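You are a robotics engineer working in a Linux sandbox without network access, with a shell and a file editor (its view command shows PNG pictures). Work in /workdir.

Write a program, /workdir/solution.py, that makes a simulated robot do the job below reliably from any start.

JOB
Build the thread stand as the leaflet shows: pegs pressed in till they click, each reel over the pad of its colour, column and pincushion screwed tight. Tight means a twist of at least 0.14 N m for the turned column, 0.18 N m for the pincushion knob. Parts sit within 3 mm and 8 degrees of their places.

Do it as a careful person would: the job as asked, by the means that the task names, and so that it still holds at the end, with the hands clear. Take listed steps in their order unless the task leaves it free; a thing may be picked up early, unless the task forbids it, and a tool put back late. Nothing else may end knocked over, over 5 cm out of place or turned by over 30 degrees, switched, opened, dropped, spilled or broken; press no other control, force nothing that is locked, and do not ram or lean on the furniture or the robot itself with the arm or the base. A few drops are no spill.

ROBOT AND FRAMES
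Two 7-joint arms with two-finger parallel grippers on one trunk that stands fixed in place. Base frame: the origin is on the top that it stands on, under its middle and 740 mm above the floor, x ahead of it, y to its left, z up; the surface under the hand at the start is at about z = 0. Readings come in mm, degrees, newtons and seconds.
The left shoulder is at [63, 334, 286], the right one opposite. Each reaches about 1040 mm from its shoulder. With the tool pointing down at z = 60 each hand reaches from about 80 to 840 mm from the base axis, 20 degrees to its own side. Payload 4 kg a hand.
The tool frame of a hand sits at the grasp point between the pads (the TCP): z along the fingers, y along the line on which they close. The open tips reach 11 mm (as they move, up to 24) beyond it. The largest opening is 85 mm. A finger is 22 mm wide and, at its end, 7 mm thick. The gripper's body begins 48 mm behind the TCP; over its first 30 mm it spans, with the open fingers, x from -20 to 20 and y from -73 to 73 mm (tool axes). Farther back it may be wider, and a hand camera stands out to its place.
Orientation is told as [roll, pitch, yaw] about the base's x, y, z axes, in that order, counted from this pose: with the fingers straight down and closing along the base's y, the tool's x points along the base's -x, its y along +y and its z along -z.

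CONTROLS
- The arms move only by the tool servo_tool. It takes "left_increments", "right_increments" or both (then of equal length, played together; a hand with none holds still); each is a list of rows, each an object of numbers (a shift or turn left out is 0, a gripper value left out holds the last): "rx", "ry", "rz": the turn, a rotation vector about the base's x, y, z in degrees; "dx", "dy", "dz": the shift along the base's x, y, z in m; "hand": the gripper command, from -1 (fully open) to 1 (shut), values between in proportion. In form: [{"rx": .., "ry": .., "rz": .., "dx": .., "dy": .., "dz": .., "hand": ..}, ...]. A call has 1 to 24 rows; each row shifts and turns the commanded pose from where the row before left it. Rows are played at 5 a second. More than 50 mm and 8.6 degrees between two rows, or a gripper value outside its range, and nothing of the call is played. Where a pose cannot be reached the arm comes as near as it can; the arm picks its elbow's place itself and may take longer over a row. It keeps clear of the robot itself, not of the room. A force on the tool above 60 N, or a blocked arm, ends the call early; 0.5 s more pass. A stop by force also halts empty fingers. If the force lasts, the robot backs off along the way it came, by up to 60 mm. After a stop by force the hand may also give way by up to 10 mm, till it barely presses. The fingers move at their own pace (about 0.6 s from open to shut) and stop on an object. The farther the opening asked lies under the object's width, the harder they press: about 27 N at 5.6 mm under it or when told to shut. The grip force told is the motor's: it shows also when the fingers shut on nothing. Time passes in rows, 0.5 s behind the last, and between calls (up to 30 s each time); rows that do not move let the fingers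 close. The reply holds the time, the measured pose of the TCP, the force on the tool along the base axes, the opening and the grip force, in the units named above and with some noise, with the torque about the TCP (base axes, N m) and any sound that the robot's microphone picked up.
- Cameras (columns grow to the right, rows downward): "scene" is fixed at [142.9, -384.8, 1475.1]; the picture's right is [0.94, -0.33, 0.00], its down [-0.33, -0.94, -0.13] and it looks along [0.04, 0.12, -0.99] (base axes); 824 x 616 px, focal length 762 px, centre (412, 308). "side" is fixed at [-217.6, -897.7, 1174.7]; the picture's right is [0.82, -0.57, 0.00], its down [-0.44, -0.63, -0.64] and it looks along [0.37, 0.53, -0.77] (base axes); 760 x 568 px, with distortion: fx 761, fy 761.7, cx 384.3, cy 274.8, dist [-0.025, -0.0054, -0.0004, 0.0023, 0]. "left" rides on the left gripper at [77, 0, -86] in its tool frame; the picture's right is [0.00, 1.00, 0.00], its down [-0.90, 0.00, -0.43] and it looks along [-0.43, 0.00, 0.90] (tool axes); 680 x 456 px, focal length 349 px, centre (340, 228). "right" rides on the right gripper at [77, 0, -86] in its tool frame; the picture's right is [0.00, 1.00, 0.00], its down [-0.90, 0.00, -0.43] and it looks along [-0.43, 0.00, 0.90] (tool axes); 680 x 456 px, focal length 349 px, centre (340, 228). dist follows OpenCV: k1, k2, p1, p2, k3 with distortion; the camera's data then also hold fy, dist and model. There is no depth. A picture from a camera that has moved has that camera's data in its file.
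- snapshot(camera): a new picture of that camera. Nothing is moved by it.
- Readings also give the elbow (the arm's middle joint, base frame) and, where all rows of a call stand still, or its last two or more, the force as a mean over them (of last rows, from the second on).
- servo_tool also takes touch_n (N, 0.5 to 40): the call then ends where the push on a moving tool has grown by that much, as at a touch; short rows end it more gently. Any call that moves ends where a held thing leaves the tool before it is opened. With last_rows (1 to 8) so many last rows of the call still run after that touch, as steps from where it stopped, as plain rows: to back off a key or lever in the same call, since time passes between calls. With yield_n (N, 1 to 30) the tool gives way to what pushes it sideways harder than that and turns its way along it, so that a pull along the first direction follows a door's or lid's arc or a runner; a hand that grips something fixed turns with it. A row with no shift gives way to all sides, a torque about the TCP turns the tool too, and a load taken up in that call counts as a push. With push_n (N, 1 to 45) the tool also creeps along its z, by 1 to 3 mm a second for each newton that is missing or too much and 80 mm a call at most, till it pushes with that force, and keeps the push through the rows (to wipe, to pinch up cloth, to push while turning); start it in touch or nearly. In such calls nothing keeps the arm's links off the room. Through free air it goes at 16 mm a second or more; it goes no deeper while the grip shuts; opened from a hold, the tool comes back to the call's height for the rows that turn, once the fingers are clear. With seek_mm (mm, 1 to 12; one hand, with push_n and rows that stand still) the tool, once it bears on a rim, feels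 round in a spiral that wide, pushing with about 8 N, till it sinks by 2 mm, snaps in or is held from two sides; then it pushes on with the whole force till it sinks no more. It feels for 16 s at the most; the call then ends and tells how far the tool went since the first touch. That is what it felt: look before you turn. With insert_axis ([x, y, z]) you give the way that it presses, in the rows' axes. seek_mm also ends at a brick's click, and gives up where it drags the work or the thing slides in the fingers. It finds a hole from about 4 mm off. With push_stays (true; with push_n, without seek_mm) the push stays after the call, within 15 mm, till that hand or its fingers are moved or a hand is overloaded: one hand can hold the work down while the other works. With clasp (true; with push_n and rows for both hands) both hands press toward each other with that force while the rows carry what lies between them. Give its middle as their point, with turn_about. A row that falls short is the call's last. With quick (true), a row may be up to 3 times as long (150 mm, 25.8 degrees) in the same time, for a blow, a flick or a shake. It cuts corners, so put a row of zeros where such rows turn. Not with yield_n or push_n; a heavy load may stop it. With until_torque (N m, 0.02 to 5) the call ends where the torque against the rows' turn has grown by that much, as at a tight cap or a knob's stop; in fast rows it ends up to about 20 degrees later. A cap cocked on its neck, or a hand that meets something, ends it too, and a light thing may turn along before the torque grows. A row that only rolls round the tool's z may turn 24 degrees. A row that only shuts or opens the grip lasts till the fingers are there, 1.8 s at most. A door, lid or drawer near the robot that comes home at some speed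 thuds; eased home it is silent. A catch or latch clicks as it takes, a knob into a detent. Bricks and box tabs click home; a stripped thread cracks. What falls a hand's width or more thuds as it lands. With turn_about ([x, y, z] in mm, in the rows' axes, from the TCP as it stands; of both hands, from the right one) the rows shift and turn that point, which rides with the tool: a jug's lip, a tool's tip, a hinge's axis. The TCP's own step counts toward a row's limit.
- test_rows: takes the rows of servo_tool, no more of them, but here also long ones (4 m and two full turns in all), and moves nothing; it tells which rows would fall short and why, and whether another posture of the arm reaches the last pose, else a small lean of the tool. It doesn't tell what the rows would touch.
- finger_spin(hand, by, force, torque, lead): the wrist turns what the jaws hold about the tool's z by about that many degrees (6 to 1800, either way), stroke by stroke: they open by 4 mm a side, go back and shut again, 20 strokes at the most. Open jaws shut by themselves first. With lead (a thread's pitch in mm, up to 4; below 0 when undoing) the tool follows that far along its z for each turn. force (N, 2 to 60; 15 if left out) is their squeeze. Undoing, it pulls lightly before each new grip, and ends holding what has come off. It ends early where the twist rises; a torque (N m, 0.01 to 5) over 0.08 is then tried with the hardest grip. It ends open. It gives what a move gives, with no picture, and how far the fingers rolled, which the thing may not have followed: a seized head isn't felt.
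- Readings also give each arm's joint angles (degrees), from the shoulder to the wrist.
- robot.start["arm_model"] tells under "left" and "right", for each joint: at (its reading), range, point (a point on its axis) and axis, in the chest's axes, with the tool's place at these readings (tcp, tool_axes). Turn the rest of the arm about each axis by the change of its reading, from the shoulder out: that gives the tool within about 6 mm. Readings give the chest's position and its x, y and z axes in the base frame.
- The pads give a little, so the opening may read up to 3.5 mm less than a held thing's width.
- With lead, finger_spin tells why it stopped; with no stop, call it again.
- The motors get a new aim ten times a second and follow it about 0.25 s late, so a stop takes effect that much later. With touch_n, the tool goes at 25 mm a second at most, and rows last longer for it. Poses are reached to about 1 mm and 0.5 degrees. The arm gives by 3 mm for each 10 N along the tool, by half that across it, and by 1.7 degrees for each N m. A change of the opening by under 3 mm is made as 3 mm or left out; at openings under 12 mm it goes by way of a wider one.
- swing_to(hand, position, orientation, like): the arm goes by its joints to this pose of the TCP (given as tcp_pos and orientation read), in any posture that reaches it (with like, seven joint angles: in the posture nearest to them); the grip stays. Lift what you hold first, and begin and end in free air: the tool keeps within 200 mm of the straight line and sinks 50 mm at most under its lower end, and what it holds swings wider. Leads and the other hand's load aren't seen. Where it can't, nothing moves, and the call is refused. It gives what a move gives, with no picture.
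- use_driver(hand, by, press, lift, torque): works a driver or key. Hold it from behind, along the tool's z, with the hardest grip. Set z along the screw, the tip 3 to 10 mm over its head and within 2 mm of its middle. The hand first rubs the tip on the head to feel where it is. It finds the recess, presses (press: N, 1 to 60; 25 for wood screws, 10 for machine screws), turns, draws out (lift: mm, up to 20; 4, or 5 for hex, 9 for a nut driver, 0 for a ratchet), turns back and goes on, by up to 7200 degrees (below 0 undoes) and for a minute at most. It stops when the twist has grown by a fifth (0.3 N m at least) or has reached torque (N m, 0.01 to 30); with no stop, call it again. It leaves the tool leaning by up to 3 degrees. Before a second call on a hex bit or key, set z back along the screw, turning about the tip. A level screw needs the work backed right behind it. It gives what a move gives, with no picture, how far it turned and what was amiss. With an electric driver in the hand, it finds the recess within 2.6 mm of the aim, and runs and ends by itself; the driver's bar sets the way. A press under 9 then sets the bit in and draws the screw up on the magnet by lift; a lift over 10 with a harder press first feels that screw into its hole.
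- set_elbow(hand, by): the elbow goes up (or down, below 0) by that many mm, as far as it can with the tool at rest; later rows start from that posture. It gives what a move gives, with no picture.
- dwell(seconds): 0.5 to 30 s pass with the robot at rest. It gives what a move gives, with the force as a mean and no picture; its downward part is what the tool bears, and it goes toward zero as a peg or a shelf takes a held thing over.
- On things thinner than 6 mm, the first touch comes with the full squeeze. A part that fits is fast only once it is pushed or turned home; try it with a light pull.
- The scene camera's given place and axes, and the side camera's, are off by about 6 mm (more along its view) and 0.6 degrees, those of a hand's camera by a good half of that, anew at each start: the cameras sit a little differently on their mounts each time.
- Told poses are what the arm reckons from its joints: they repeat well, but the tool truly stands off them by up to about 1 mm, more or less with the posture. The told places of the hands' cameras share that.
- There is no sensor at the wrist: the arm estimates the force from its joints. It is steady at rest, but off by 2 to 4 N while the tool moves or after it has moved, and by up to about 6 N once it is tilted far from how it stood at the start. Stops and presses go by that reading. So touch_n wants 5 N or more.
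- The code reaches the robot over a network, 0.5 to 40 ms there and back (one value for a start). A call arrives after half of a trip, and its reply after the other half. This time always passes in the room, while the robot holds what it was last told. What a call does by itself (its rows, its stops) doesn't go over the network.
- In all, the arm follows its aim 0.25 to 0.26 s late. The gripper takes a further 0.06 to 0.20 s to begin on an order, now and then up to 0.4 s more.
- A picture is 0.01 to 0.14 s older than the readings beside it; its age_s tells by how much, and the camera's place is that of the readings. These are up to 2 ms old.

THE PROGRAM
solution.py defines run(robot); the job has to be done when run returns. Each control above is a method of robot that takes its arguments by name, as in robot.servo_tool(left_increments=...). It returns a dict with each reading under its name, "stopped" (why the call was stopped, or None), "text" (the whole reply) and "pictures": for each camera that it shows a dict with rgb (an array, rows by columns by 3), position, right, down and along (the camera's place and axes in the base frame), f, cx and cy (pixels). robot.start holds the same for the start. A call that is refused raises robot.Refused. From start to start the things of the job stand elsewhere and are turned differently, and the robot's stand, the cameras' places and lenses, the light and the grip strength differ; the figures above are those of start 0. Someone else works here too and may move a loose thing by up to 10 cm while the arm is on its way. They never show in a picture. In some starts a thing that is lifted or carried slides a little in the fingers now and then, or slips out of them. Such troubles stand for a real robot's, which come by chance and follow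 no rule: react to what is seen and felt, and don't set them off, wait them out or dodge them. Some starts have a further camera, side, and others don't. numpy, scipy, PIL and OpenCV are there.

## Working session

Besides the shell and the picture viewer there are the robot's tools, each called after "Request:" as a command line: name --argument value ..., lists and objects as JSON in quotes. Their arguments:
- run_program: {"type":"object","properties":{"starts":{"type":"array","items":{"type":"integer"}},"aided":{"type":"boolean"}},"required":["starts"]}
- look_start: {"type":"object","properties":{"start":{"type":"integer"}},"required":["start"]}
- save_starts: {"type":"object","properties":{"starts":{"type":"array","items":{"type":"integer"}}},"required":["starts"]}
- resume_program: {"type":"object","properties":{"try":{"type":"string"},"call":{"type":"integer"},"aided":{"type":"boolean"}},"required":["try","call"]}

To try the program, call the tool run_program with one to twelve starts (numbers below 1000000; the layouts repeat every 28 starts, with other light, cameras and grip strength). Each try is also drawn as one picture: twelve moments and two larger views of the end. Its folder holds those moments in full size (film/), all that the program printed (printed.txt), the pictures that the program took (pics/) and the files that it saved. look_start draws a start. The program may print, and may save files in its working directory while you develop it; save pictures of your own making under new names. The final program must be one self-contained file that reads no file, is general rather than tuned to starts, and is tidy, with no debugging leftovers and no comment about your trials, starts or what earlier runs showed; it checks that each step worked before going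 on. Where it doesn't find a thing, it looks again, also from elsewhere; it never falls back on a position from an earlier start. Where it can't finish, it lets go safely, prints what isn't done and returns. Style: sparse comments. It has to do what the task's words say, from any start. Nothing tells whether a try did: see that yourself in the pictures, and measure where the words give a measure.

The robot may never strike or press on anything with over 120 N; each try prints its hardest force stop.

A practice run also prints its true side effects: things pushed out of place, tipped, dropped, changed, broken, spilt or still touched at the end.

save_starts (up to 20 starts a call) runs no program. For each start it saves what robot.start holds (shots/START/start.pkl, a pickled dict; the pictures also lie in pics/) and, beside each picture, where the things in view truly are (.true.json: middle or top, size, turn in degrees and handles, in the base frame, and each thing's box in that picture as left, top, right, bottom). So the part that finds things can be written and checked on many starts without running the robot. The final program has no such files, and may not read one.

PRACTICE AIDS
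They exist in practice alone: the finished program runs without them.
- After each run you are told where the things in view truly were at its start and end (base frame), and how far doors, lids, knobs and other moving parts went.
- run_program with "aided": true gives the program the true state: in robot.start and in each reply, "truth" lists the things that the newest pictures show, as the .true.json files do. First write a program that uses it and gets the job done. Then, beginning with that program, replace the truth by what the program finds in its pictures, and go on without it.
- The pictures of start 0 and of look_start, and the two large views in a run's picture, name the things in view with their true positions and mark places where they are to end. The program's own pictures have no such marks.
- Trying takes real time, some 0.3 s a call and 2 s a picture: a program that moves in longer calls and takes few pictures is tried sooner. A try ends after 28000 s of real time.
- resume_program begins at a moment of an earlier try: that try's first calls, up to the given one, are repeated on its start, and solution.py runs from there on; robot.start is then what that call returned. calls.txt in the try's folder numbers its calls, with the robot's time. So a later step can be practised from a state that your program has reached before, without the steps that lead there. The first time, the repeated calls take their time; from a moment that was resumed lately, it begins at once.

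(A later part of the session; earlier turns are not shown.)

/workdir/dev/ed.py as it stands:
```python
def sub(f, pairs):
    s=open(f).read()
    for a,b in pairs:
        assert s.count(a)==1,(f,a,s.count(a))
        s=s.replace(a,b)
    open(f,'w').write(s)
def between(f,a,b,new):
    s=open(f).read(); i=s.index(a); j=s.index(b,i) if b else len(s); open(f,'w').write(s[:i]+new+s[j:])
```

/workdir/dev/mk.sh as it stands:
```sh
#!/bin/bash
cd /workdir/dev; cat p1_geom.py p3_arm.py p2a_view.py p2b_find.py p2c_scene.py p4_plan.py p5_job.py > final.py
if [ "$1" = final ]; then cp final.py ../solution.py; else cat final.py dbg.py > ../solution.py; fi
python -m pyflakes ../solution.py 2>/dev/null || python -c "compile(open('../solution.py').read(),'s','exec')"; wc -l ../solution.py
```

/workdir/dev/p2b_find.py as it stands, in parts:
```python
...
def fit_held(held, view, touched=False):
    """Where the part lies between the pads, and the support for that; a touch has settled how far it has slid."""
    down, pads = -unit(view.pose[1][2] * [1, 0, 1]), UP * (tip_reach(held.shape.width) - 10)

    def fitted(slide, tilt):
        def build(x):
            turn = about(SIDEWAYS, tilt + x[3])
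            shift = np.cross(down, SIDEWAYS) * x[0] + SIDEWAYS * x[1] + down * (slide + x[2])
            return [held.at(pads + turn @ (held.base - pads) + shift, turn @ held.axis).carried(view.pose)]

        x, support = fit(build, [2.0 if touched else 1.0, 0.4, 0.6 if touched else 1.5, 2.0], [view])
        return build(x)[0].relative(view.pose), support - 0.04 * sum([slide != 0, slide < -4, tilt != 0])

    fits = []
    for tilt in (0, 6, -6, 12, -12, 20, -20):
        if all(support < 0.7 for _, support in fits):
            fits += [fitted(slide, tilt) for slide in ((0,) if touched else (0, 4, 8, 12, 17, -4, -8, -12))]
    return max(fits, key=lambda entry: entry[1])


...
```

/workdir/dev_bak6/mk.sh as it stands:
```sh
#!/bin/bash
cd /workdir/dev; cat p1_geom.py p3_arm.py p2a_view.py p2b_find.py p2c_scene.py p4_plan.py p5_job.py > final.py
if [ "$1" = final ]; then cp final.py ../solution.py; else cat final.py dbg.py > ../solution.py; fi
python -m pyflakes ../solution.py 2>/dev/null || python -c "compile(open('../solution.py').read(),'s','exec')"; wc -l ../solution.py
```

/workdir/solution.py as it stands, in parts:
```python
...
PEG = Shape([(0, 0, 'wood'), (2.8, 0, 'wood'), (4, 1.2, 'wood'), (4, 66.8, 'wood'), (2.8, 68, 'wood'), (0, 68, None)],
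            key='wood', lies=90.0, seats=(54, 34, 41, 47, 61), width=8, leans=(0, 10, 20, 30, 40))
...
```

```bash
cd /workdir/dev; python - <<'E'
from ed import sub
sub('p2b_find.py',[("""    fits = []
    for tilt in (0, 6, -6, 12, -12, 20, -20):
        if all(support < 0.7 for _, support in fits):""","""    fits, enough = [], 0.9 if held.shape is PEG else 0.7
    for tilt in (0, 6, -6, 12, -12, 20, -20):
        if all(support < enough for _, support in fits):""")])
E
./mk.sh final; cd ..; cp -r dev dev_bak7; diff keep/solution_043.py solution.py; grep -n "truth\|open(\|pickle\|imwrite\|print(" solution.py
```

```text
2074 ../solution.py
990c990
<     fits = []
---
>     fits, enough = [], 0.9 if held.shape is PEG else 0.7
992c992
<         if all(support < 0.7 for _, support in fits):
---
>         if all(support < enough for _, support in fits):
1461a1462
> SLENDER = PEG, COLUMN, KNOB
1802a1804,1823
>     def look_aside(self, arm, view):
>         """Shows the held part against plain ground and comes back; None if there is no way there."""
>         start, ground, eye = arm.aim, self.scene.ground, view.camera()[0] + UP * 60
>         rays = self.load(arm)[0].cloud() - view.camera()[0]
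>         behind = eye - rays * eye[2] / rays[:, 2:]
> 
>         def clutter(shift):
>             points = behind + shift
>             covered = [thing.hides(points, eye + shift) for thing in self.scene.things()]
>             return np.any([*covered, ground.on_board('wood', points, 10), ~ground.holds(points, 30)], 0).mean() + gap(shift, 0) / 1000
> 
>         for shift in sorted((flat(turn) * reach for turn in SPINS[::2] for reach in (90, 150, 210)), key=clutter)[:8]:
>             if self.go(arm, (start[0] + shift + UP * 60, start[1])):
>                 view = self.look(arm)
>                 if not self.go(arm, start):
>                     raise Trouble('there is no way back to the stand')
>                 self.check_hold(arm)
>                 return view
>         return None
> 
1804c1825
<         """Finds the foot and the held part in one picture."""
---
>         """Finds the foot and the held part in one picture; if that leaves doubt about the part, it looks again."""
1806c1827,1830
<         arm.held, support = fit_held(arm.held, view, touched)
---
>         held, support = fit_held(arm.held, view, touched)
>         if step.shape in SLENDER and (support < 0.7 or np.linalg.norm(held.base - arm.held.base) > 2.5):
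>             held, support = fit_held(arm.held, self.look_aside(arm, view) or view, touched)
>         arm.held = held
1837c1861
<         if step.shape in (PEG, COLUMN, KNOB) and np.linalg.norm(arm.held.base - expected.base) > 2.5:
---
>         if step.shape in SLENDER and np.linalg.norm(arm.held.base - expected.base) > 2.5:
2047:                    print(f'Setback: {trouble}.')
2063:                print(f'While clearing the hands: {trouble}.')
2071:        print(f'Giving up: {reason}.')
2074:    print('Not done: ' + ', '.join(left) + '.' if left else 'The thread stand is built.')
```

Request:
run_program --starts '[428,429,430,431,432,433,434,435,436,437,438,439]'

```text
start 428: the program ran to its end; ended at 817 s after 381 calls; force stops 0; side effects: none; picture: runs/051_start428/film.png
truly, at the start (base frame, mm): thread stand foot middle [354.0, -163.0, 18.0], turned 156.0 degrees; red cotton reel middle [313.0, 184.0, 31.0], turned -131.0 degrees; yellow cotton reel middle [141.0, 199.0, 23.0], turned -152.0 degrees; green cotton reel middle [406.0, 3.0, 31.0], turned 84.0 degrees; blue cotton reel middle [159.0, 34.0, 15.0], turned 90.0 degrees; white cotton reel middle [211.0, 167.0, 31.0], turned -108.0 degrees; pin dish middle [300.0, -586.0, 14.0], turned 173.0 degrees; wooden peg middle [225.0, -330.0, 42.0], turned -90.0 degrees; wooden peg middle [225.0, -380.0, 42.0], turned -90.0 degrees; wooden peg middle [225.0, -430.0, 42.0], turned -90.0 degrees; wooden peg middle [225.0, -480.0, 42.0], turned -90.0 degrees; wooden peg middle [225.0, -530.0, 42.0], turned -90.0 degrees; turned column middle [300.0, -330.0, 63.0], turned -90.0 degrees; pincushion knob middle [414.0, -495.0, 33.0], turned -160.0 degrees; thread stand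 leaflet middle [592.0, -95.0, 133.0], turned -90.0 degrees; thread stand board middle [330.0, -430.0, 12.0], turned -90.0 degrees
truly, at the end (base frame, mm): thread stand foot middle [354.0, -163.0, 18.0], turned 156.0 degrees; red cotton reel middle [377.0, -112.0, 56.0], turned -137.0 degrees; yellow cotton reel middle [313.0, -125.0, 56.0], turned -169.0 degrees; green cotton reel middle [307.0, -189.0, 56.0], turned 77.0 degrees; blue cotton reel middle [365.0, -217.0, 56.0], turned -105.0 degrees; white cotton reel middle [409.0, -168.0, 56.0], turned -146.0 degrees; pin dish middle [354.0, -162.0, 115.0], turned -103.0 degrees; wooden peg middle [377.0, -113.0, 56.0], turned -101.0 degrees; wooden peg middle [313.0, -126.0, 56.0], turned -76.0 degrees; wooden peg middle [306.0, -190.0, 56.0], turned -43.0 degrees; wooden peg middle [365.0, -217.0, 56.0], turned -32.0 degrees; wooden peg middle [409.0, -169.0, 56.0], turned -40.0 degrees; turned column middle [354.0, -163.0, 77.0], turned -61.0 degrees; pincushion knob middle [354.0, -163.0, 148.0], turned -102.0 degrees; thread stand board middle [330.0, -429.0, 12.0], turned -90.0 degrees; reel board middle [330.0, 100.0, 9.0], turned -90.0 degrees
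The thread stand is built.

start 429: the program ran to its end; ended at 814 s after 371 calls; force stops 0; side effects: none; picture: runs/051_start429/film.png
truly, at the start (base frame, mm): thread stand foot middle [297.0, -69.0, 18.0], turned -84.0 degrees; red cotton reel middle [415.0, 126.0, 31.0], turned -25.0 degrees; yellow cotton reel middle [151.0, 241.0, 23.0], turned 99.0 degrees; green cotton reel middle [367.0, 195.0, 31.0], turned 147.0 degrees; blue cotton reel middle [151.0, 108.0, 23.0], turned -80.0 degrees; white cotton reel middle [206.0, 196.0, 31.0], turned 57.0 degrees; pin dish middle [315.0, -408.0, 16.0], turned -90.0 degrees; wooden peg middle [225.0, -230.0, 42.0], turned -90.0 degrees; wooden peg middle [225.0, -280.0, 42.0], turned -90.0 degrees; wooden peg middle [225.0, -330.0, 42.0], turned -90.0 degrees; wooden peg middle [225.0, -380.0, 42.0], turned -90.0 degrees; wooden peg middle [225.0, -430.0, 42.0], turned -90.0 degrees; turned column middle [300.0, -230.0, 63.0], turned -90.0 degrees; pincushion knob middle [373.0, -274.0, 33.0], turned -179.0 degrees; thread stand leaflet middle [589.0, -50.0, 133.0], turned -92.0 degrees; thread stand board middle [330.0, -330.0, 12.0], turned -90.0 degrees
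truly, at the end (base frame, mm): thread stand foot middle [297.0, -69.0, 18.0], turned -84.0 degrees; red cotton reel middle [242.0, -74.0, 56.0], turned -16.0 degrees; yellow cotton reel middle [285.0, -123.0, 56.0], turned 122.0 degrees; green cotton reel middle [344.0, -97.0, 56.0], turned 133.0 degrees; blue cotton reel middle [338.0, -33.0, 56.0], turned -97.0 degrees; white cotton reel middle [275.0, -18.0, 56.0], turned 41.0 degrees; pin dish middle [297.0, -69.0, 115.0], turned -33.0 degrees; wooden peg middle [242.0, -74.0, 56.0], turned -77.0 degrees; wooden peg middle [285.0, -123.0, 56.0], turned -77.0 degrees; wooden peg middle [344.0, -97.0, 56.0], turned -79.0 degrees; wooden peg middle [338.0, -33.0, 56.0], turned -28.0 degrees; wooden peg middle [275.0, -19.0, 56.0], turned -11.0 degrees; turned column middle [297.0, -69.0, 77.0], turned -86.0 degrees; pincushion knob middle [297.0, -69.0, 148.0], turned -140.0 degrees; thread stand board middle [328.0, -329.0, 12.0], turned -90.0 degrees; reel board middle [330.0, 200.0, 9.0], turned -90.0 degrees
The thread stand is built.

start 430: the program ran to its end; ended at 798 s after 357 calls; force stops 0; side effects: none; picture: runs/051_start430/film.png
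truly, at the start (base frame, mm): thread stand foot middle [232.0, 253.0, 18.0], turned -180.0 degrees; red cotton reel middle [279.0, 529.0, 31.0], turned -8.0 degrees; yellow cotton reel middle [51.0, 611.0, 15.0], turned -97.0 degrees; green cotton reel middle [260.0, 636.0, 31.0], turned -19.0 degrees; blue cotton reel middle [11.0, 534.0, 23.0], turned -46.0 degrees; white cotton reel middle [164.0, 523.0, 31.0], turned 116.0 degrees; pin dish middle [215.0, -108.0, 16.0], turned -90.0 degrees; wooden peg middle [125.0, 70.0, 42.0], turned -90.0 degrees; wooden peg middle [125.0, 20.0, 42.0], turned -90.0 degrees; wooden peg middle [125.0, -30.0, 42.0], turned -90.0 degrees; wooden peg middle [125.0, -80.0, 42.0], turned -90.0 degrees; wooden peg middle [125.0, -130.0, 42.0], turned -90.0 degrees; turned column middle [200.0, 70.0, 63.0], turned -90.0 degrees; pincushion knob middle [229.0, -13.0, 33.0], turned 151.0 degrees; thread stand board middle [230.0, -30.0, 12.0], turned -90.0 degrees; thread stand leaflet middle [484.0, 240.0, 133.0], turned -88.0 degrees
truly, at the end (base frame, mm): thread stand foot middle [232.0, 253.0, 18.0], turned -180.0 degrees; red cotton reel middle [232.0, 308.0, 56.0], turned -72.0 degrees; yellow cotton reel middle [180.0, 270.0, 56.0], turned 149.0 degrees; green cotton reel middle [200.0, 208.0, 56.0], turned -88.0 degrees; blue cotton reel middle [264.0, 209.0, 56.0], turned -144.0 degrees; white cotton reel middle [283.0, 270.0, 56.0], turned 85.0 degrees; pin dish middle [232.0, 253.0, 115.0], turned -70.0 degrees; wooden peg middle [232.0, 308.0, 56.0], turned -93.0 degrees; wooden peg middle [179.0, 270.0, 56.0], turned -51.0 degrees; wooden peg middle [200.0, 208.0, 56.0], turned -28.0 degrees; wooden peg middle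 [264.0, 208.0, 56.0], turned -112.0 degrees; wooden peg middle [284.0, 270.0, 56.0], turned -56.0 degrees; turned column middle [232.0, 253.0, 77.0], turned -93.0 degrees; pincushion knob middle [232.0, 253.0, 148.0], turned 164.0 degrees; reel board middle [224.0, 534.0, 9.0], turned -89.0 degrees; thread stand board middle [230.0, -30.0, 12.0], turned -90.0 degrees
The thread stand is built.

start 431: the program ran to its end; ended at 851 s after 378 calls; force stops 0; side effects: none; picture: runs/051_start431/film.png
truly, at the start (base frame, mm): thread stand foot middle [267.0, -110.0, 18.0], turned -66.0 degrees; red cotton reel middle [237.0, 160.0, 31.0], turned 29.0 degrees; yellow cotton reel middle [122.0, 121.0, 23.0], turned 65.0 degrees; green cotton reel middle [307.0, 302.0, 23.0], turned -121.0 degrees; blue cotton reel middle [111.0, 42.0, 23.0], turned 178.0 degrees; white cotton reel middle [129.0, 239.0, 26.0], turned 124.0 degrees; pin dish middle [265.0, -458.0, 16.0], turned -90.0 degrees; wooden peg middle [175.0, -280.0, 42.0], turned -90.0 degrees; wooden peg middle [175.0, -330.0, 42.0], turned -90.0 degrees; wooden peg middle [175.0, -380.0, 42.0], turned -90.0 degrees; wooden peg middle [175.0, -430.0, 42.0], turned -90.0 degrees; wooden peg middle [175.0, -480.0, 42.0], turned -90.0 degrees; turned column middle [250.0, -280.0, 63.0], turned -90.0 degrees; pincushion knob middle [336.0, -366.0, 33.0], turned -110.0 degrees; thread stand leaflet middle [548.0, -94.0, 133.0], turned -86.0 degrees; thread stand board middle [280.0, -380.0, 12.0], turned -90.0 degrees
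truly, at the end (base frame, mm): thread stand foot middle [267.0, -110.0, 18.0], turned -66.0 degrees; red cotton reel middle [216.0, -132.0, 56.0], turned 15.0 degrees; yellow cotton reel middle [272.0, -164.0, 56.0], turned 44.0 degrees; green cotton reel middle [321.0, -122.0, 56.0], turned 165.0 degrees; blue cotton reel middle [295.0, -63.0, 56.0], turned -12.0 degrees; white cotton reel middle [230.0, -69.0, 56.0], turned 177.0 degrees; pin dish middle [267.0, -109.0, 115.0], turned -34.0 degrees; wooden peg middle [216.0, -132.0, 56.0], turned 180.0 degrees; wooden peg middle [272.0, -164.0, 56.0], turned -138.0 degrees; wooden peg middle [320.0, -122.0, 56.0], turned -169.0 degrees; wooden peg middle [294.0, -62.0, 56.0], turned -105.0 degrees; wooden peg middle [230.0, -69.0, 56.0], turned -14.0 degrees; turned column middle [267.0, -110.0, 77.0], turned -76.0 degrees; pincushion knob middle [267.0, -110.0, 148.0], turned -64.0 degrees; thread stand board middle [280.0, -378.0, 12.0], turned -90.0 degrees; reel board middle [280.0, 150.0, 9.0], turned -90.0 degrees
The thread stand is built.

start 432: the program ran to its end; ended at 807 s after 356 calls; force stops 0; side effects: none; picture: runs/051_start432/film.png
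truly, at the start (base frame, mm): thread stand foot middle [357.0, -144.0, 18.0], turned -9.0 degrees; red cotton reel middle [296.0, 192.0, 31.0], turned -13.0 degrees; yellow cotton reel middle [269.0, 123.0, 31.0], turned -169.0 degrees; green cotton reel middle [371.0, 261.0, 23.0], turned 104.0 degrees; blue cotton reel middle [137.0, -9.0, 23.0], turned -25.0 degrees; white cotton reel middle [144.0, 205.0, 23.0], turned -14.0 degrees; pin dish middle [315.0, -508.0, 16.0], turned -90.0 degrees; wooden peg middle [225.0, -330.0, 42.0], turned -90.0 degrees; wooden peg middle [225.0, -380.0, 42.0], turned -90.0 degrees; wooden peg middle [225.0, -430.0, 42.0], turned -90.0 degrees; wooden peg middle [225.0, -480.0, 42.0], turned -90.0 degrees; wooden peg middle [225.0, -530.0, 42.0], turned -90.0 degrees; turned column middle [300.0, -330.0, 63.0], turned -90.0 degrees; pincushion knob middle [395.0, -335.0, 33.0], turned -107.0 degrees; thread stand leaflet middle [587.0, -214.0, 133.0], turned -92.0 degrees; thread stand board middle [330.0, -430.0, 12.0], turned -90.0 degrees
truly, at the end (base frame, mm): thread stand foot middle [357.0, -144.0, 18.0], turned -9.0 degrees; red cotton reel middle [348.0, -199.0, 56.0], turned -30.0 degrees; yellow cotton reel middle [406.0, -170.0, 56.0], turned 179.0 degrees; green cotton reel middle [396.0, -106.0, 56.0], turned 73.0 degrees; blue cotton reel middle [332.0, -95.0, 56.0], turned -15.0 degrees; white cotton reel middle [303.0, -153.0, 56.0], turned -51.0 degrees; pin dish middle [357.0, -144.0, 115.0], turned -48.0 degrees; wooden peg middle [348.0, -199.0, 56.0], turned -90.0 degrees; wooden peg middle [406.0, -169.0, 56.0], turned -71.0 degrees; wooden peg middle [396.0, -106.0, 56.0], turned -35.0 degrees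; wooden peg middle [332.0, -95.0, 56.0], turned -14.0 degrees; wooden peg middle [303.0, -153.0, 56.0], turned -41.0 degrees; turned column middle [357.0, -144.0, 77.0], turned -67.0 degrees; pincushion knob middle [357.0, -144.0, 148.0], turned -69.0 degrees; thread stand board middle [330.0, -430.0, 12.0], turned -90.0 degrees; reel board middle [330.0, 100.0, 9.0], turned -90.0 degrees
The thread stand is built.

start 433: the program ran to its end; ended at 806 s after 383 calls; force stops 0; side effects: none; picture: runs/051_start433/film.png
truly, at the start (base frame, mm): thread stand foot middle [330.0, -185.0, 18.0], turned -97.0 degrees; red cotton reel middle [338.0, 168.0, 31.0], turned 115.0 degrees; yellow cotton reel middle [149.0, 171.0, 23.0], turned 33.0 degrees; green cotton reel middle [383.0, -13.0, 31.0], turned -71.0 degrees; blue cotton reel middle [160.0, -1.0, 15.0], turned 97.0 degrees; white cotton reel middle [259.0, 214.0, 31.0], turned 95.0 degrees; pin dish middle [315.0, -508.0, 16.0], turned -90.0 degrees; wooden peg middle [225.0, -330.0, 42.0], turned -90.0 degrees; wooden peg middle [225.0, -380.0, 42.0], turned -90.0 degrees; wooden peg middle [225.0, -430.0, 42.0], turned -90.0 degrees; wooden peg middle [225.0, -480.0, 42.0], turned -90.0 degrees; wooden peg middle [225.0, -530.0, 42.0], turned -90.0 degrees; turned column middle [300.0, -330.0, 63.0], turned -90.0 degrees; pincushion knob middle [364.0, -385.0, 33.0], turned -52.0 degrees; thread stand leaflet middle [593.0, -155.0, 133.0], turned -90.0 degrees; thread stand board middle [330.0, -430.0, 12.0], turned -90.0 degrees
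truly, at the end (base frame, mm): thread stand foot middle [331.0, -185.0, 18.0], turned -97.0 degrees; red cotton reel middle [276.0, -179.0, 56.0], turned 135.0 degrees; yellow cotton reel middle [308.0, -236.0, 56.0], turned -1.0 degrees; green cotton reel middle [371.0, -223.0, 56.0], turned -96.0 degrees; blue cotton reel middle [379.0, -159.0, 56.0], turned -75.0 degrees; white cotton reel middle [320.0, -132.0, 56.0], turned 127.0 degrees; pin dish middle [330.0, -185.0, 115.0], turned -49.0 degrees; wooden peg middle [276.0, -179.0, 56.0], turned -93.0 degrees; wooden peg middle [308.0, -235.0, 56.0], turned -87.0 degrees; wooden peg middle [371.0, -223.0, 56.0], turned -63.0 degrees; wooden peg middle [379.0, -159.0, 56.0], turned -46.0 degrees; wooden peg middle [320.0, -132.0, 56.0], turned -26.0 degrees; turned column middle [331.0, -185.0, 77.0], turned -65.0 degrees; pincushion knob middle [331.0, -185.0, 148.0], turned -7.0 degrees; thread stand board middle [330.0, -429.0, 12.0], turned -90.0 degrees; reel board middle [330.0, 100.0, 9.0], turned -90.0 degrees
The thread stand is built.

start 434: the program ran to its end; ended at 1913 s after 1317 calls; force stops 0; side effects: none; picture: runs/051_start434/film.png
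truly, at the start (base frame, mm): thread stand foot middle [280.0, -217.0, 18.0], turned -5.0 degrees; red cotton reel middle [301.0, -24.0, 31.0], turned 155.0 degrees; yellow cotton reel middle [214.0, 220.0, 16.0], turned 174.0 degrees; green cotton reel middle [240.0, 154.0, 31.0], turned 81.0 degrees; blue cotton reel middle [193.0, -74.0, 31.0], turned 11.0 degrees; white cotton reel middle [97.0, 158.0, 23.0], turned -175.0 degrees; pin dish middle [258.0, -575.0, 16.0], turned 27.0 degrees; wooden peg middle [175.0, -380.0, 42.0], turned -90.0 degrees; wooden peg middle [175.0, -430.0, 42.0], turned -90.0 degrees; wooden peg middle [175.0, -480.0, 42.0], turned -90.0 degrees; wooden peg middle [175.0, -530.0, 42.0], turned -90.0 degrees; wooden peg middle [175.0, -580.0, 42.0], turned -90.0 degrees; turned column middle [250.0, -380.0, 63.0], turned -90.0 degrees; pincushion knob middle [340.0, -433.0, 33.0], turned -139.0 degrees; thread stand leaflet middle [557.0, -210.0, 133.0], turned -91.0 degrees; thread stand board middle [280.0, -480.0, 12.0], turned -90.0 degrees
truly, at the end (base frame, mm): thread stand foot middle [280.0, -217.0, 18.0], turned -5.0 degrees; red cotton reel middle [275.0, -272.0, 56.0], turned 89.0 degrees; yellow cotton reel middle [346.0, 325.0, 15.0], turned 0.0 degrees; green cotton reel middle [317.0, -176.0, 56.0], turned 60.0 degrees; blue cotton reel middle [252.0, -171.0, 56.0], turned 16.0 degrees; white cotton reel middle [227.0, -229.0, 56.0], turned -139.0 degrees; pin dish middle [258.0, -574.0, 16.0], turned 26.0 degrees; wooden peg middle [275.0, -272.0, 56.0], turned -60.0 degrees; wooden peg middle [331.0, -239.0, 56.0], turned -42.0 degrees; wooden peg middle [317.0, -176.0, 56.0], turned -2.0 degrees; wooden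 peg middle [252.0, -170.0, 56.0], turned 6.0 degrees; wooden peg middle [227.0, -230.0, 56.0], turned -17.0 degrees; turned column middle [250.0, -379.0, 63.0], turned -90.0 degrees; pincushion knob middle [340.0, -433.0, 33.0], turned -139.0 degrees; thread stand board middle [280.0, -479.0, 12.0], turned -90.0 degrees; reel board middle [280.0, 50.0, 9.0], turned -90.0 degrees
Setback: the fingers did not get hold of the yellow reel.
Setback: the yellow reel does not come to lie so that it can be fitted.
Setback: the yellow reel is not where it was.
Setback: the yellow reel does not come to lie so that it can be fitted.
Setback: the yellow reel is not where it was.
Setback: the yellow reel does not come to lie so that it can be fitted.
Setback: the yellow reel does not come to lie so that it can be fitted.
Setback: the yellow reel does not come to lie so that it can be fitted.
Setback: the yellow reel does not come to lie so that it can be fitted.
Setback: the yellow reel does not come to lie so that it can be fitted.
Setback: the yellow reel does not come to lie so that it can be fitted.
Setback: the yellow reel does not come to lie so that it can be fitted.
Giving up: the yellow reel could not be fitted.
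Not done: yellow reel, column, dish, knob.

start 435: the program ran to its end; ended at 833 s after 373 calls; force stops 0; side effects: none; picture: runs/051_start435/film.png
truly, at the start (base frame, mm): thread stand foot middle [303.0, -75.0, 18.0], turned -83.0 degrees; red cotton reel middle [299.0, 221.0, 31.0], turned -100.0 degrees; yellow cotton reel middle [192.0, 342.0, 31.0], turned 147.0 degrees; green cotton reel middle [351.0, 275.0, 31.0], turned -167.0 degrees; blue cotton reel middle [130.0, 206.0, 23.0], turned 169.0 degrees; white cotton reel middle [197.0, 216.0, 31.0], turned 112.0 degrees; pin dish middle [322.0, -365.0, 16.0], turned -95.0 degrees; wooden peg middle [225.0, -230.0, 42.0], turned -90.0 degrees; wooden peg middle [225.0, -280.0, 42.0], turned -90.0 degrees; wooden peg middle [225.0, -330.0, 42.0], turned -90.0 degrees; wooden peg middle [225.0, -380.0, 42.0], turned -90.0 degrees; wooden peg middle [225.0, -430.0, 42.0], turned -90.0 degrees; turned column middle [300.0, -230.0, 63.0], turned -90.0 degrees; pincushion knob middle [377.0, -252.0, 33.0], turned -72.0 degrees; thread stand leaflet middle [591.0, -180.0, 133.0], turned -91.0 degrees; reel board middle [322.0, 215.0, 9.0], turned -88.0 degrees
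truly, at the end (base frame, mm): thread stand foot middle [303.0, -76.0, 18.0], turned -83.0 degrees; red cotton reel middle [249.0, -82.0, 56.0], turned -92.0 degrees; yellow cotton reel middle [293.0, -129.0, 56.0], turned 122.0 degrees; green cotton reel middle [351.0, -102.0, 56.0], turned -163.0 degrees; blue cotton reel middle [344.0, -38.0, 56.0], turned 176.0 degrees; white cotton reel middle [280.0, -26.0, 56.0], turned 85.0 degrees; pin dish middle [304.0, -76.0, 115.0], turned -96.0 degrees; wooden peg middle [249.0, -83.0, 56.0], turned -102.0 degrees; wooden peg middle [293.0, -130.0, 56.0], turned -80.0 degrees; wooden peg middle [352.0, -102.0, 56.0], turned -78.0 degrees; wooden peg middle [343.0, -38.0, 56.0], turned -25.0 degrees; wooden peg middle [280.0, -26.0, 56.0], turned -20.0 degrees; turned column middle [303.0, -76.0, 77.0], turned -88.0 degrees; pincushion knob middle [303.0, -76.0, 148.0], turned -22.0 degrees; thread stand board middle [330.0, -329.0, 12.0], turned -90.0 degrees; reel board middle [322.0, 215.0, 9.0], turned -88.0 degrees
Setback: the knob is not where it was.
The thread stand is built.

start 436: the program ran to its end; ended at 939 s after 461 calls; force stops 0; side effects: none; picture: runs/051_start436/film.png
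truly, at the start (base frame, mm): thread stand foot middle [253.0, 206.0, 18.0], turned -84.0 degrees; red cotton reel middle [235.0, 616.0, 15.0], turned 3.0 degrees; yellow cotton reel middle [115.0, 532.0, 23.0], turned 170.0 degrees; green cotton reel middle [237.0, 447.0, 31.0], turned 6.0 degrees; blue cotton reel middle [162.0, 370.0, 31.0], turned 103.0 degrees; white cotton reel middle [109.0, 441.0, 23.0], turned -103.0 degrees; pin dish middle [249.0, -210.0, 16.0], turned 96.0 degrees; wooden peg middle [175.0, 20.0, 42.0], turned -90.0 degrees; wooden peg middle [175.0, -30.0, 42.0], turned -90.0 degrees; wooden peg middle [175.0, -80.0, 42.0], turned -90.0 degrees; wooden peg middle [175.0, -130.0, 42.0], turned -90.0 degrees; wooden peg middle [175.0, -180.0, 42.0], turned -90.0 degrees; turned column middle [250.0, 20.0, 63.0], turned -90.0 degrees; pincushion knob middle [340.0, -97.0, 33.0], turned 50.0 degrees; thread stand board middle [280.0, -80.0, 12.0], turned -90.0 degrees; thread stand leaflet middle [543.0, 309.0, 133.0], turned -94.0 degrees
truly, at the end (base frame, mm): thread stand foot middle [253.0, 206.0, 18.0], turned -84.0 degrees; red cotton reel middle [199.0, 201.0, 56.0], turned -15.0 degrees; yellow cotton reel middle [241.0, 153.0, 56.0], turned 96.0 degrees; green cotton reel middle [301.0, 179.0, 56.0], turned -34.0 degrees; blue cotton reel middle [295.0, 243.0, 56.0], turned 105.0 degrees; white cotton reel middle [232.0, 257.0, 56.0], turned -121.0 degrees; pin dish middle [254.0, 207.0, 115.0], turned 130.0 degrees; wooden peg middle [199.0, 201.0, 56.0], turned -87.0 degrees; wooden peg middle [242.0, 153.0, 56.0], turned -92.0 degrees; wooden peg middle [301.0, 178.0, 56.0], turned -87.0 degrees; wooden peg middle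 [295.0, 243.0, 56.0], turned -49.0 degrees; wooden peg middle [231.0, 257.0, 56.0], turned -129.0 degrees; turned column middle [253.0, 206.0, 77.0], turned -84.0 degrees; pincushion knob middle [253.0, 206.0, 148.0], turned 85.0 degrees; reel board middle [280.0, 450.0, 9.0], turned -90.0 degrees; thread stand board middle [282.0, -82.0, 12.0], turned -90.0 degrees
Setback: the left arm stopped in row 10 (left hand): the held thing left the tool.
The thread stand is built.

start 437: the program ran to its end; ended at 976 s after 458 calls; force stops 0; side effects: none; picture: runs/051_start437/film.png
truly, at the start (base frame, mm): thread stand foot middle [285.0, -68.0, 18.0], turned 46.0 degrees; red cotton reel middle [401.0, 110.0, 31.0], turned -81.0 degrees; yellow cotton reel middle [222.0, 373.0, 15.0], turned 178.0 degrees; green cotton reel middle [293.0, 361.0, 23.0], turned -176.0 degrees; blue cotton reel middle [150.0, 143.0, 23.0], turned 164.0 degrees; white cotton reel middle [265.0, 267.0, 31.0], turned -122.0 degrees; pin dish middle [314.0, -479.0, 14.0], turned -89.0 degrees; wooden peg middle [225.0, -230.0, 42.0], turned -90.0 degrees; wooden peg middle [225.0, -280.0, 42.0], turned -90.0 degrees; wooden peg middle [225.0, -330.0, 42.0], turned -90.0 degrees; wooden peg middle [225.0, -380.0, 42.0], turned -90.0 degrees; wooden peg middle [225.0, -430.0, 42.0], turned -90.0 degrees; turned column middle [300.0, -230.0, 63.0], turned -90.0 degrees; pincushion knob middle [371.0, -283.0, 33.0], turned 178.0 degrees; thread stand board middle [330.0, -330.0, 12.0], turned -90.0 degrees; thread stand leaflet middle [586.0, 17.0, 133.0], turned -87.0 degrees
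truly, at the end (base frame, mm): thread stand foot middle [285.0, -68.0, 18.0], turned 46.0 degrees; red cotton reel middle [325.0, -106.0, 56.0], turned -91.0 degrees; yellow cotton reel middle [334.0, -42.0, 56.0], turned -61.0 degrees; green cotton reel middle [275.0, -14.0, 56.0], turned 173.0 degrees; blue cotton reel middle [231.0, -60.0, 56.0], turned 140.0 degrees; white cotton reel middle [261.0, -117.0, 56.0], turned 135.0 degrees; pin dish middle [285.0, -67.0, 115.0], turned -27.0 degrees; wooden peg middle [325.0, -106.0, 56.0], turned -101.0 degrees; wooden peg middle [334.0, -42.0, 56.0], turned -78.0 degrees; wooden peg middle [275.0, -14.0, 56.0], turned -74.0 degrees; wooden peg middle [231.0, -60.0, 56.0], turned -31.0 degrees; wooden peg middle [261.0, -117.0, 56.0], turned -33.0 degrees; turned column middle [285.0, -68.0, 77.0], turned -87.0 degrees; pincushion knob middle [285.0, -68.0, 148.0], turned -138.0 degrees; thread stand board middle [330.0, -330.0, 12.0], turned -90.0 degrees; reel board middle [330.0, 200.0, 9.0], turned -90.0 degrees
Setback: the right arm stopped in row 10 (right hand): the held thing left the tool.
The thread stand is built.

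start 438: the program ran to its end; ended at 827 s after 377 calls; force stops 0; side effects: none; picture: runs/051_start438/film.png
truly, at the start (base frame, mm): thread stand foot middle [223.0, -23.0, 18.0], turned -72.0 degrees; red cotton reel middle [324.0, 148.0, 31.0], turned 176.0 degrees; yellow cotton reel middle [218.0, 276.0, 31.0], turned 18.0 degrees; green cotton reel middle [234.0, 436.0, 15.0], turned -7.0 degrees; blue cotton reel middle [78.0, 239.0, 23.0], turned -67.0 degrees; white cotton reel middle [130.0, 391.0, 26.0], turned 91.0 degrees; pin dish middle [259.0, -314.0, 16.0], turned 89.0 degrees; wooden peg middle [175.0, -180.0, 42.0], turned -90.0 degrees; wooden peg middle [175.0, -230.0, 42.0], turned -90.0 degrees; wooden peg middle [175.0, -280.0, 42.0], turned -90.0 degrees; wooden peg middle [175.0, -330.0, 42.0], turned -90.0 degrees; wooden peg middle [175.0, -380.0, 42.0], turned -90.0 degrees; turned column middle [250.0, -180.0, 63.0], turned -90.0 degrees; pincushion knob middle [364.0, -179.0, 33.0], turned -164.0 degrees; thread stand leaflet middle [546.0, 69.0, 133.0], turned -88.0 degrees; thread stand board middle [280.0, -280.0, 12.0], turned -90.0 degrees
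truly, at the end (base frame, mm): thread stand foot middle [223.0, -23.0, 18.0], turned -72.0 degrees; red cotton reel middle [171.0, -41.0, 56.0], turned 141.0 degrees; yellow cotton reel middle [223.0, -78.0, 56.0], turned 25.0 degrees; green cotton reel middle [275.0, -40.0, 56.0], turned -15.0 degrees; blue cotton reel middle [255.0, 21.0, 56.0], turned 41.0 degrees; white cotton reel middle [190.0, 21.0, 56.0], turned 12.0 degrees; pin dish middle [224.0, -24.0, 115.0], turned 101.0 degrees; wooden peg middle [171.0, -41.0, 56.0], turned -117.0 degrees; wooden peg middle [223.0, -78.0, 56.0], turned -79.0 degrees; wooden peg middle [275.0, -40.0, 56.0], turned -162.0 degrees; wooden peg middle [255.0, 21.0, 56.0], turned -162.0 degrees; wooden peg middle [190.0, 21.0, 56.0], turned 153.0 degrees; turned column middle [223.0, -23.0, 77.0], turned -80.0 degrees; pincushion knob middle [223.0, -23.0, 148.0], turned -146.0 degrees; thread stand board middle [279.0, -279.0, 12.0], turned -90.0 degrees; reel board middle [280.0, 250.0, 9.0], turned -90.0 degrees
The thread stand is built.

start 439: the program ran to its end; ended at 801 s after 365 calls; force stops 0; side effects: none; picture: runs/051_start439/film.png
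truly, at the start (base frame, mm): thread stand foot middle [272.0, -78.0, 18.0], turned -25.0 degrees; red cotton reel middle [404.0, 156.0, 31.0], turned 117.0 degrees; yellow cotton reel middle [158.0, 248.0, 23.0], turned -166.0 degrees; green cotton reel middle [371.0, 220.0, 31.0], turned -64.0 degrees; blue cotton reel middle [130.0, 177.0, 23.0], turned 139.0 degrees; white cotton reel middle [222.0, 268.0, 31.0], turned -4.0 degrees; pin dish middle [315.0, -443.0, 16.0], turned 22.0 degrees; wooden peg middle [225.0, -230.0, 42.0], turned -90.0 degrees; wooden peg middle [225.0, -280.0, 42.0], turned -90.0 degrees; wooden peg middle [225.0, -330.0, 42.0], turned -90.0 degrees; wooden peg middle [225.0, -380.0, 42.0], turned -90.0 degrees; wooden peg middle [225.0, -430.0, 42.0], turned -90.0 degrees; turned column middle [300.0, -230.0, 63.0], turned -90.0 degrees; pincushion knob middle [376.0, -266.0, 33.0], turned -151.0 degrees; thread stand leaflet middle [593.0, -28.0, 133.0], turned -88.0 degrees; thread stand board middle [330.0, -330.0, 12.0], turned -90.0 degrees
truly, at the end (base frame, mm): thread stand foot middle [272.0, -78.0, 18.0], turned -25.0 degrees; red cotton reel middle [249.0, -127.0, 56.0], turned 113.0 degrees; yellow cotton reel middle [312.0, -116.0, 56.0], turned 178.0 degrees; green cotton reel middle [321.0, -51.0, 56.0], turned -79.0 degrees; blue cotton reel middle [263.0, -23.0, 56.0], turned 106.0 degrees; white cotton reel middle [218.0, -71.0, 56.0], turned -15.0 degrees; pin dish middle [272.0, -77.0, 115.0], turned 83.0 degrees; wooden peg middle [249.0, -128.0, 56.0], turned -109.0 degrees; wooden peg middle [312.0, -116.0, 56.0], turned -85.0 degrees; wooden peg middle [321.0, -52.0, 56.0], turned -82.0 degrees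; wooden peg middle [262.0, -24.0, 56.0], turned -43.0 degrees; wooden peg middle [218.0, -71.0, 56.0], turned -16.0 degrees; turned column middle [272.0, -78.0, 77.0], turned -89.0 degrees; pincushion knob middle [272.0, -78.0, 148.0], turned -108.0 degrees; thread stand board middle [330.0, -329.0, 12.0], turned -90.0 degrees; reel board middle [330.0, 200.0, 9.0], turned -90.0 degrees
The thread stand is built.
```

View /workdir/runs/051_start434/film.png

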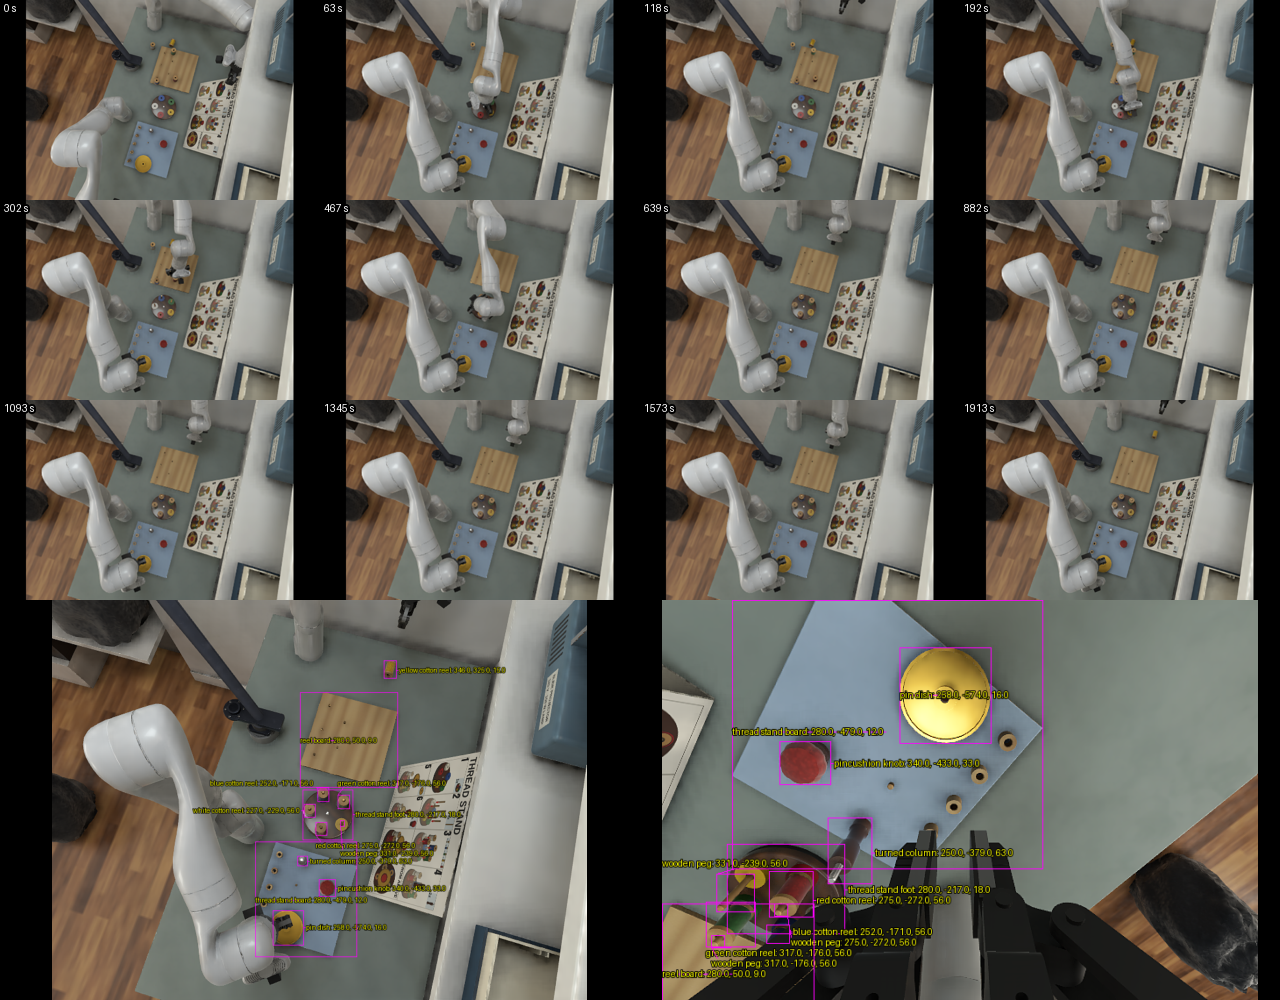

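```bash
cd /workdir; cp solution.py keep/solution_051.py; wc -l runs/051_start434/calls.txt; sed -n 270,420p runs/051_start434/calls.txt | cut -c1-170; cat dev/dbg.py; cat dev/mkres.sh; cat dev/res.py
```

```text
1317 runs/051_start434/calls.txt
270 423.6 s servo_tool
271 423.6 s snapshot
272 424.7 s servo_tool
273 427.9 s servo_tool
274 428.6 s servo_tool
275 429.3 s servo_tool
276 430.0 s servo_tool
277 431.5 s servo_tool
278 432.8 s servo_tool
279 432.9 s test_rows
280 435.0 s servo_tool
281 435.0 s snapshot
282 436.1 s servo_tool
283 437.7 s servo_tool
284 438.4 s servo_tool
285 439.1 s servo_tool
286 439.8 s servo_tool
287 443.8 s servo_tool
288 445.1 s servo_tool
289 446.4 s servo_tool
290 447.3 s servo_tool
291 447.4 s snapshot
292 448.2 s test_rows
293 451.5 s servo_tool
294 451.5 s snapshot
295 452.6 s servo_tool
296 455.8 s servo_tool
297 456.5 s servo_tool
298 457.2 s servo_tool
299 458.9 s servo_tool
300 460.2 s servo_tool
301 460.2 s test_rows
302 464.0 s servo_tool
303 464.0 s snapshot
304 465.2 s servo_tool
305 466.7 s servo_tool
306 467.4 s servo_tool
307 468.2 s servo_tool
308 468.9 s servo_tool
309 473.2 s servo_tool
310 474.1 s servo_tool
311 475.4 s servo_tool
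312 475.4 s snapshot
313 480.6 s test_rows
314 485.1 s servo_tool
315 485.1 s snapshot
316 486.1 s servo_tool
317 489.2 s servo_tool
318 490.8 s servo_tool
319 492.2 s servo_tool
320 492.3 s test_rows
321 495.4 s servo_tool
322 495.4 s snapshot
323 496.5 s servo_tool
324 498.6 s servo_tool
325 499.6 s servo_tool
326 500.9 s servo_tool
327 505.4 s test_rows
328 507.1 s servo_tool
329 507.1 s snapshot
330 508.1 s servo_tool
331 511.2 s servo_tool
332 511.9 s servo_tool
333 512.6 s servo_tool
334 513.4 s servo_tool
335 514.3 s servo_tool
336 515.6 s servo_tool
337 515.7 s test_rows
338 517.5 s servo_tool
339 517.5 s snapshot
340 518.5 s servo_tool
341 520.8 s servo_tool
342 521.9 s servo_tool
343 523.2 s servo_tool
344 527.5 s test_rows
345 529.2 s servo_tool
346 529.2 s snapshot
347 530.2 s servo_tool
348 530.2 s snapshot
349 531.2 s servo_tool
350 534.4 s servo_tool
351 535.1 s servo_tool
352 535.8 s servo_tool
353 536.5 s servo_tool
354 537.6 s servo_tool
355 539.0 s servo_tool
356 539.1 s test_rows
357 540.8 s servo_tool
358 540.8 s snapshot
359 541.9 s servo_tool
360 544.0 s servo_tool
361 544.9 s servo_tool
362 546.3 s servo_tool
363 550.6 s test_rows
364 552.3 s servo_tool
365 552.3 s snapshot
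366 553.3 s servo_tool
367 553.3 s snapshot
368 554.3 s servo_tool
369 557.4 s servo_tool
370 559.0 s servo_tool
371 560.4 s servo_tool
372 560.5 s test_rows
373 562.2 s servo_tool
374 562.2 s snapshot
375 563.3 s servo_tool
376 565.5 s servo_tool
377 566.4 s servo_tool
378 567.7 s servo_tool
379 572.4 s test_rows
380 574.1 s servo_tool
381 574.1 s snapshot
382 575.1 s servo_tool
383 578.3 s servo_tool
384 579.7 s servo_tool
385 581.0 s servo_tool
386 581.1 s test_rows
387 582.9 s servo_tool
388 582.9 s snapshot
389 584.0 s servo_tool
390 586.1 s servo_tool
391 587.0 s servo_tool
392 588.3 s servo_tool
393 592.9 s test_rows
394 594.6 s servo_tool
395 594.6 s snapshot
396 595.6 s servo_tool
397 598.8 s servo_tool
398 599.5 s servo_tool
399 600.2 s servo_tool
400 601.3 s servo_tool
401 602.7 s servo_tool
402 602.8 s test_rows
403 604.5 s servo_tool
404 604.5 s snapshot
405 605.6 s servo_tool
406 607.7 s servo_tool
407 608.6 s servo_tool
408 609.9 s servo_tool
409 611.7 s servo_tool
410 616.5 s test_rows
411 618.6 s servo_tool
412 618.6 s snapshot
413 619.6 s servo_tool
414 622.7 s servo_tool
415 623.5 s servo_tool
416 624.2 s servo_tool
417 625.1 s servo_tool
418 626.4 s servo_tool
419 626.6 s test_rows
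420 628.3 s servo_tool


# ---- development log
import os, pickle, traceback, time as _time
np.set_printoptions(precision=1, suppress=True, linewidth=200)
_log = open('log.txt', 'w', buffering=1)
_S = dict(link=None, truth=[], n=0)
def LOG(*a): print('[%.0f]' % _S['link'].now['time_s'], *a, file=_log)
_call = Link.call
def _c(self, name, **k):
    _S['link'] = self
    r = _call(self, name, **k)
    if name != 'test_rows': _S['n'] += 1
    if name == 'snapshot':
        _S['truth'] = r.get('truth') or []; _S['pic'] = _S.get('pic', 0) + 1
        LOG('   pic', _S['pic'], k['camera'])
    heard = [l for l in r['text'].splitlines() if l.startswith('heard')]
    h = k.get('hand') or next((x.split('_')[0] for x in k if x.endswith('increments')), None)
    if name == 'test_rows':
        if 'fall short' in r['text'] or not _S.get('tr'): LOG('   test_rows', r['text'][:300].replace('\n', ' | ')); _S['tr'] = 1
    elif h and (r['stopped'] or heard or name != 'servo_tool' or len(k) > 1):
        LOG('   #%d' % _S['n'], name, h[0], {a: b for a, b in k.items() if 'incr' not in a and a not in ('hand', 'like', 'position', 'orientation')}, np.array(r[h + '_tcp_pos']), 'F', np.array(r[h + '_ft_force']), 'Tz %.2f' % r[h + '_torque'][2], 'w', r[h + '_width'], (r['stopped'] or '')[:75], heard or '',
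            [l for l in r['text'].splitlines() if l.startswith(('fingers', 'strokes', 'stopped:'))] if name == 'finger_spin' else '')
    return r
Link.call = _c
def _tr(thing):
    key = {'peg': 'peg', 'column': 'column', 'dish': 'dish', 'knob': 'knob', 'foot': 'foot'}.get(thing.name, thing.name.split()[0] + ' cotton')
    c = [t for t in _S['truth'] if key in t['name']]
    mid = thing.middle
    if not c: return '%s %s t%.1f' % (thing.name, mid, thing.tilt)
    t = min(c, key=lambda t: np.linalg.norm(np.array(t['centre']) - mid))
    return '%s %s t%.1f err %s tt%d' % (thing.name, mid, thing.tilt, mid - t['centre'], t['tilt'])
def _wrap(owner, name, after=None, before=None):
    f = owner[name] if isinstance(owner, dict) else getattr(owner, name)
    def g(*a, **k):
        if before: before(*a, **k)
        r = f(*a, **k)
        if after: after(r, *a, **k)
        return r
    if isinstance(owner, dict): owner[name] = g
    else: setattr(owner, name, g)
_G = run.__globals__
_fit = fit
def _f(*a, **k):
    r = _fit(*a, **k); _S.setdefault('sup', []).append(round(float(r[1]), 2)); return r
_G['fit'] = _f
def _sup():
    s = _S.get('sup', []); _S['sup'] = []; return s[-12:]
_wrap(_G, 'best_refit', lambda r, *a: LOG('  refit', _tr(r[0][0]), 'S%.2f' % r[1], 'moved', r[0][0].middle - a[0][0].middle, len(_sup())))
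_wrap(_G, 'fit_held', lambda r, held, view, *a: LOG('  held', _tr(r[0].carried(view.pose)), 'base', r[0].base, 'was', held.base, 'tilt %.1f' % heading(np.array([-r[0].axis[2], r[0].axis[0]])), 'S%.2f' % r[1], len(_sup())))
_wrap(_G, 'fit_height', lambda r, *a: LOG('  height %.1f' % r[0].base[2], _tr(r[0]), _sup()))
_wrap(Scene, 'fit_foot', lambda r, s, *a, **k: LOG('  foot', _tr(s.foot.pieces()[0]), 'turn %.1f' % s.foot.turn, _sup()), lambda *a, **k: _sup())
_wrap(Scene, 'find_foot', lambda r, s, *a, **k: LOG('  foot found', r, r and _tr(s.foot.pieces()[0]), _sup()), lambda *a, **k: _sup())
_wrap(Job, 'calibrate', lambda r, j, arm: LOG('  trim', arm.name, j.eyes[arm].trim, _sup()))
_wrap(Scene, 'find_parts', lambda r, s, *a: LOG('  parts', len(s.loose), *['%s%s/%.0f%s' % (p.part.name[:3], p.part.middle.round().astype(int).tolist(), p.part.tilt, '' if p.clear else '?%.2f' % p.support) for p in r[::-1]], 'ground', s.ground.right, s.ground.left, s.ground.far, len(_sup())))
_wrap(Job, 'install', before=lambda j, step: LOG('STEP', step, 'call', _S['n']))
_wrap(Job, 'survey', before=lambda j: LOG('SURVEY', 'call', _S['n']))
_wrap(Job, 'close_in', before=lambda j, g, p: LOG(' grasp', g.arm.name, 'spin', g.spin, 'lean', g.lean, g.flip, g.seat, 'q', g.arm.read('joint angles').round()))
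_wrap(Job, 'carry', lambda r, j, arm, t, c: LOG(' carried', t.base, 'spin', r, 'w', arm.read('width'), 'q', arm.read('joint angles').round()))
_wrap(Job, 'press', before=lambda j, arm, s, f: LOG(' press', arm.name, f))
_wrap(Job, 'regrip', before=lambda j, arm, s: LOG(' regrip'))
_wrap(Job, 'put_down', before=lambda j, arm, t: LOG(' put_down', t.base, t.axis))
_wrap(Room, 'route', lambda r, room, a, b, *x, **k: r is None and LOG('   no route', room.arm.name, a[0], b[0]))
_wrap(Job, 'recover', before=lambda j: LOG('TROUBLE', traceback.format_exc().splitlines()[-1], [l.split(', ')[-1] for l in traceback.format_exc().splitlines() if 'File' in l]))
_run = run
def run(robot):
    t0 = _time.time()
    try: _run(robot)
    except Exception: print(traceback.format_exc()[-900:])
    print('sim %.0f s, real %.0f s' % (_S['link'].now['time_s'], _time.time() - t0))
#!/bin/bash
# mkres.sh "PRESET expr" UPTO [extra file]
cd /workdir/dev; ./mk.sh >/dev/null; cat res.py >> ../solution.py; echo "PRESET = lambda s: $1; UPTO = $2" >> ../solution.py; [ -n "$3" ] && cat $3 >> ../solution.py; python3 -m py_compile ../solution.py && echo built

# ---- resume
_init = Job.__init__
def _i(self, robot):
    if 'arm_model' not in robot.start: robot.start['arm_model'] = {'left': {'point': [[60, 330, 0]]}, 'right': {'point': [[60, -330, 0]]}}
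    _init(self, robot)
    _S['link'] = self.link
    for s in STEPS:
        if PRESET(s): self.scene.mounted[s] = s.home; self.done.append(s)
    self.unfold = self.recover
    def build(_b=self.build):
        keep = _G['STAGES']
        class Stages(tuple):
            def __iter__(s):
                import sys
                if sys._getframe(1).f_code.co_name == 'build': return iter([[x for x in st if not PRESET(x)] for st in keep[:UPTO]])
                return iter(keep)
        _G['STAGES'] = Stages(keep); _b()
    self.build = build
Job.__init__ = _i
```

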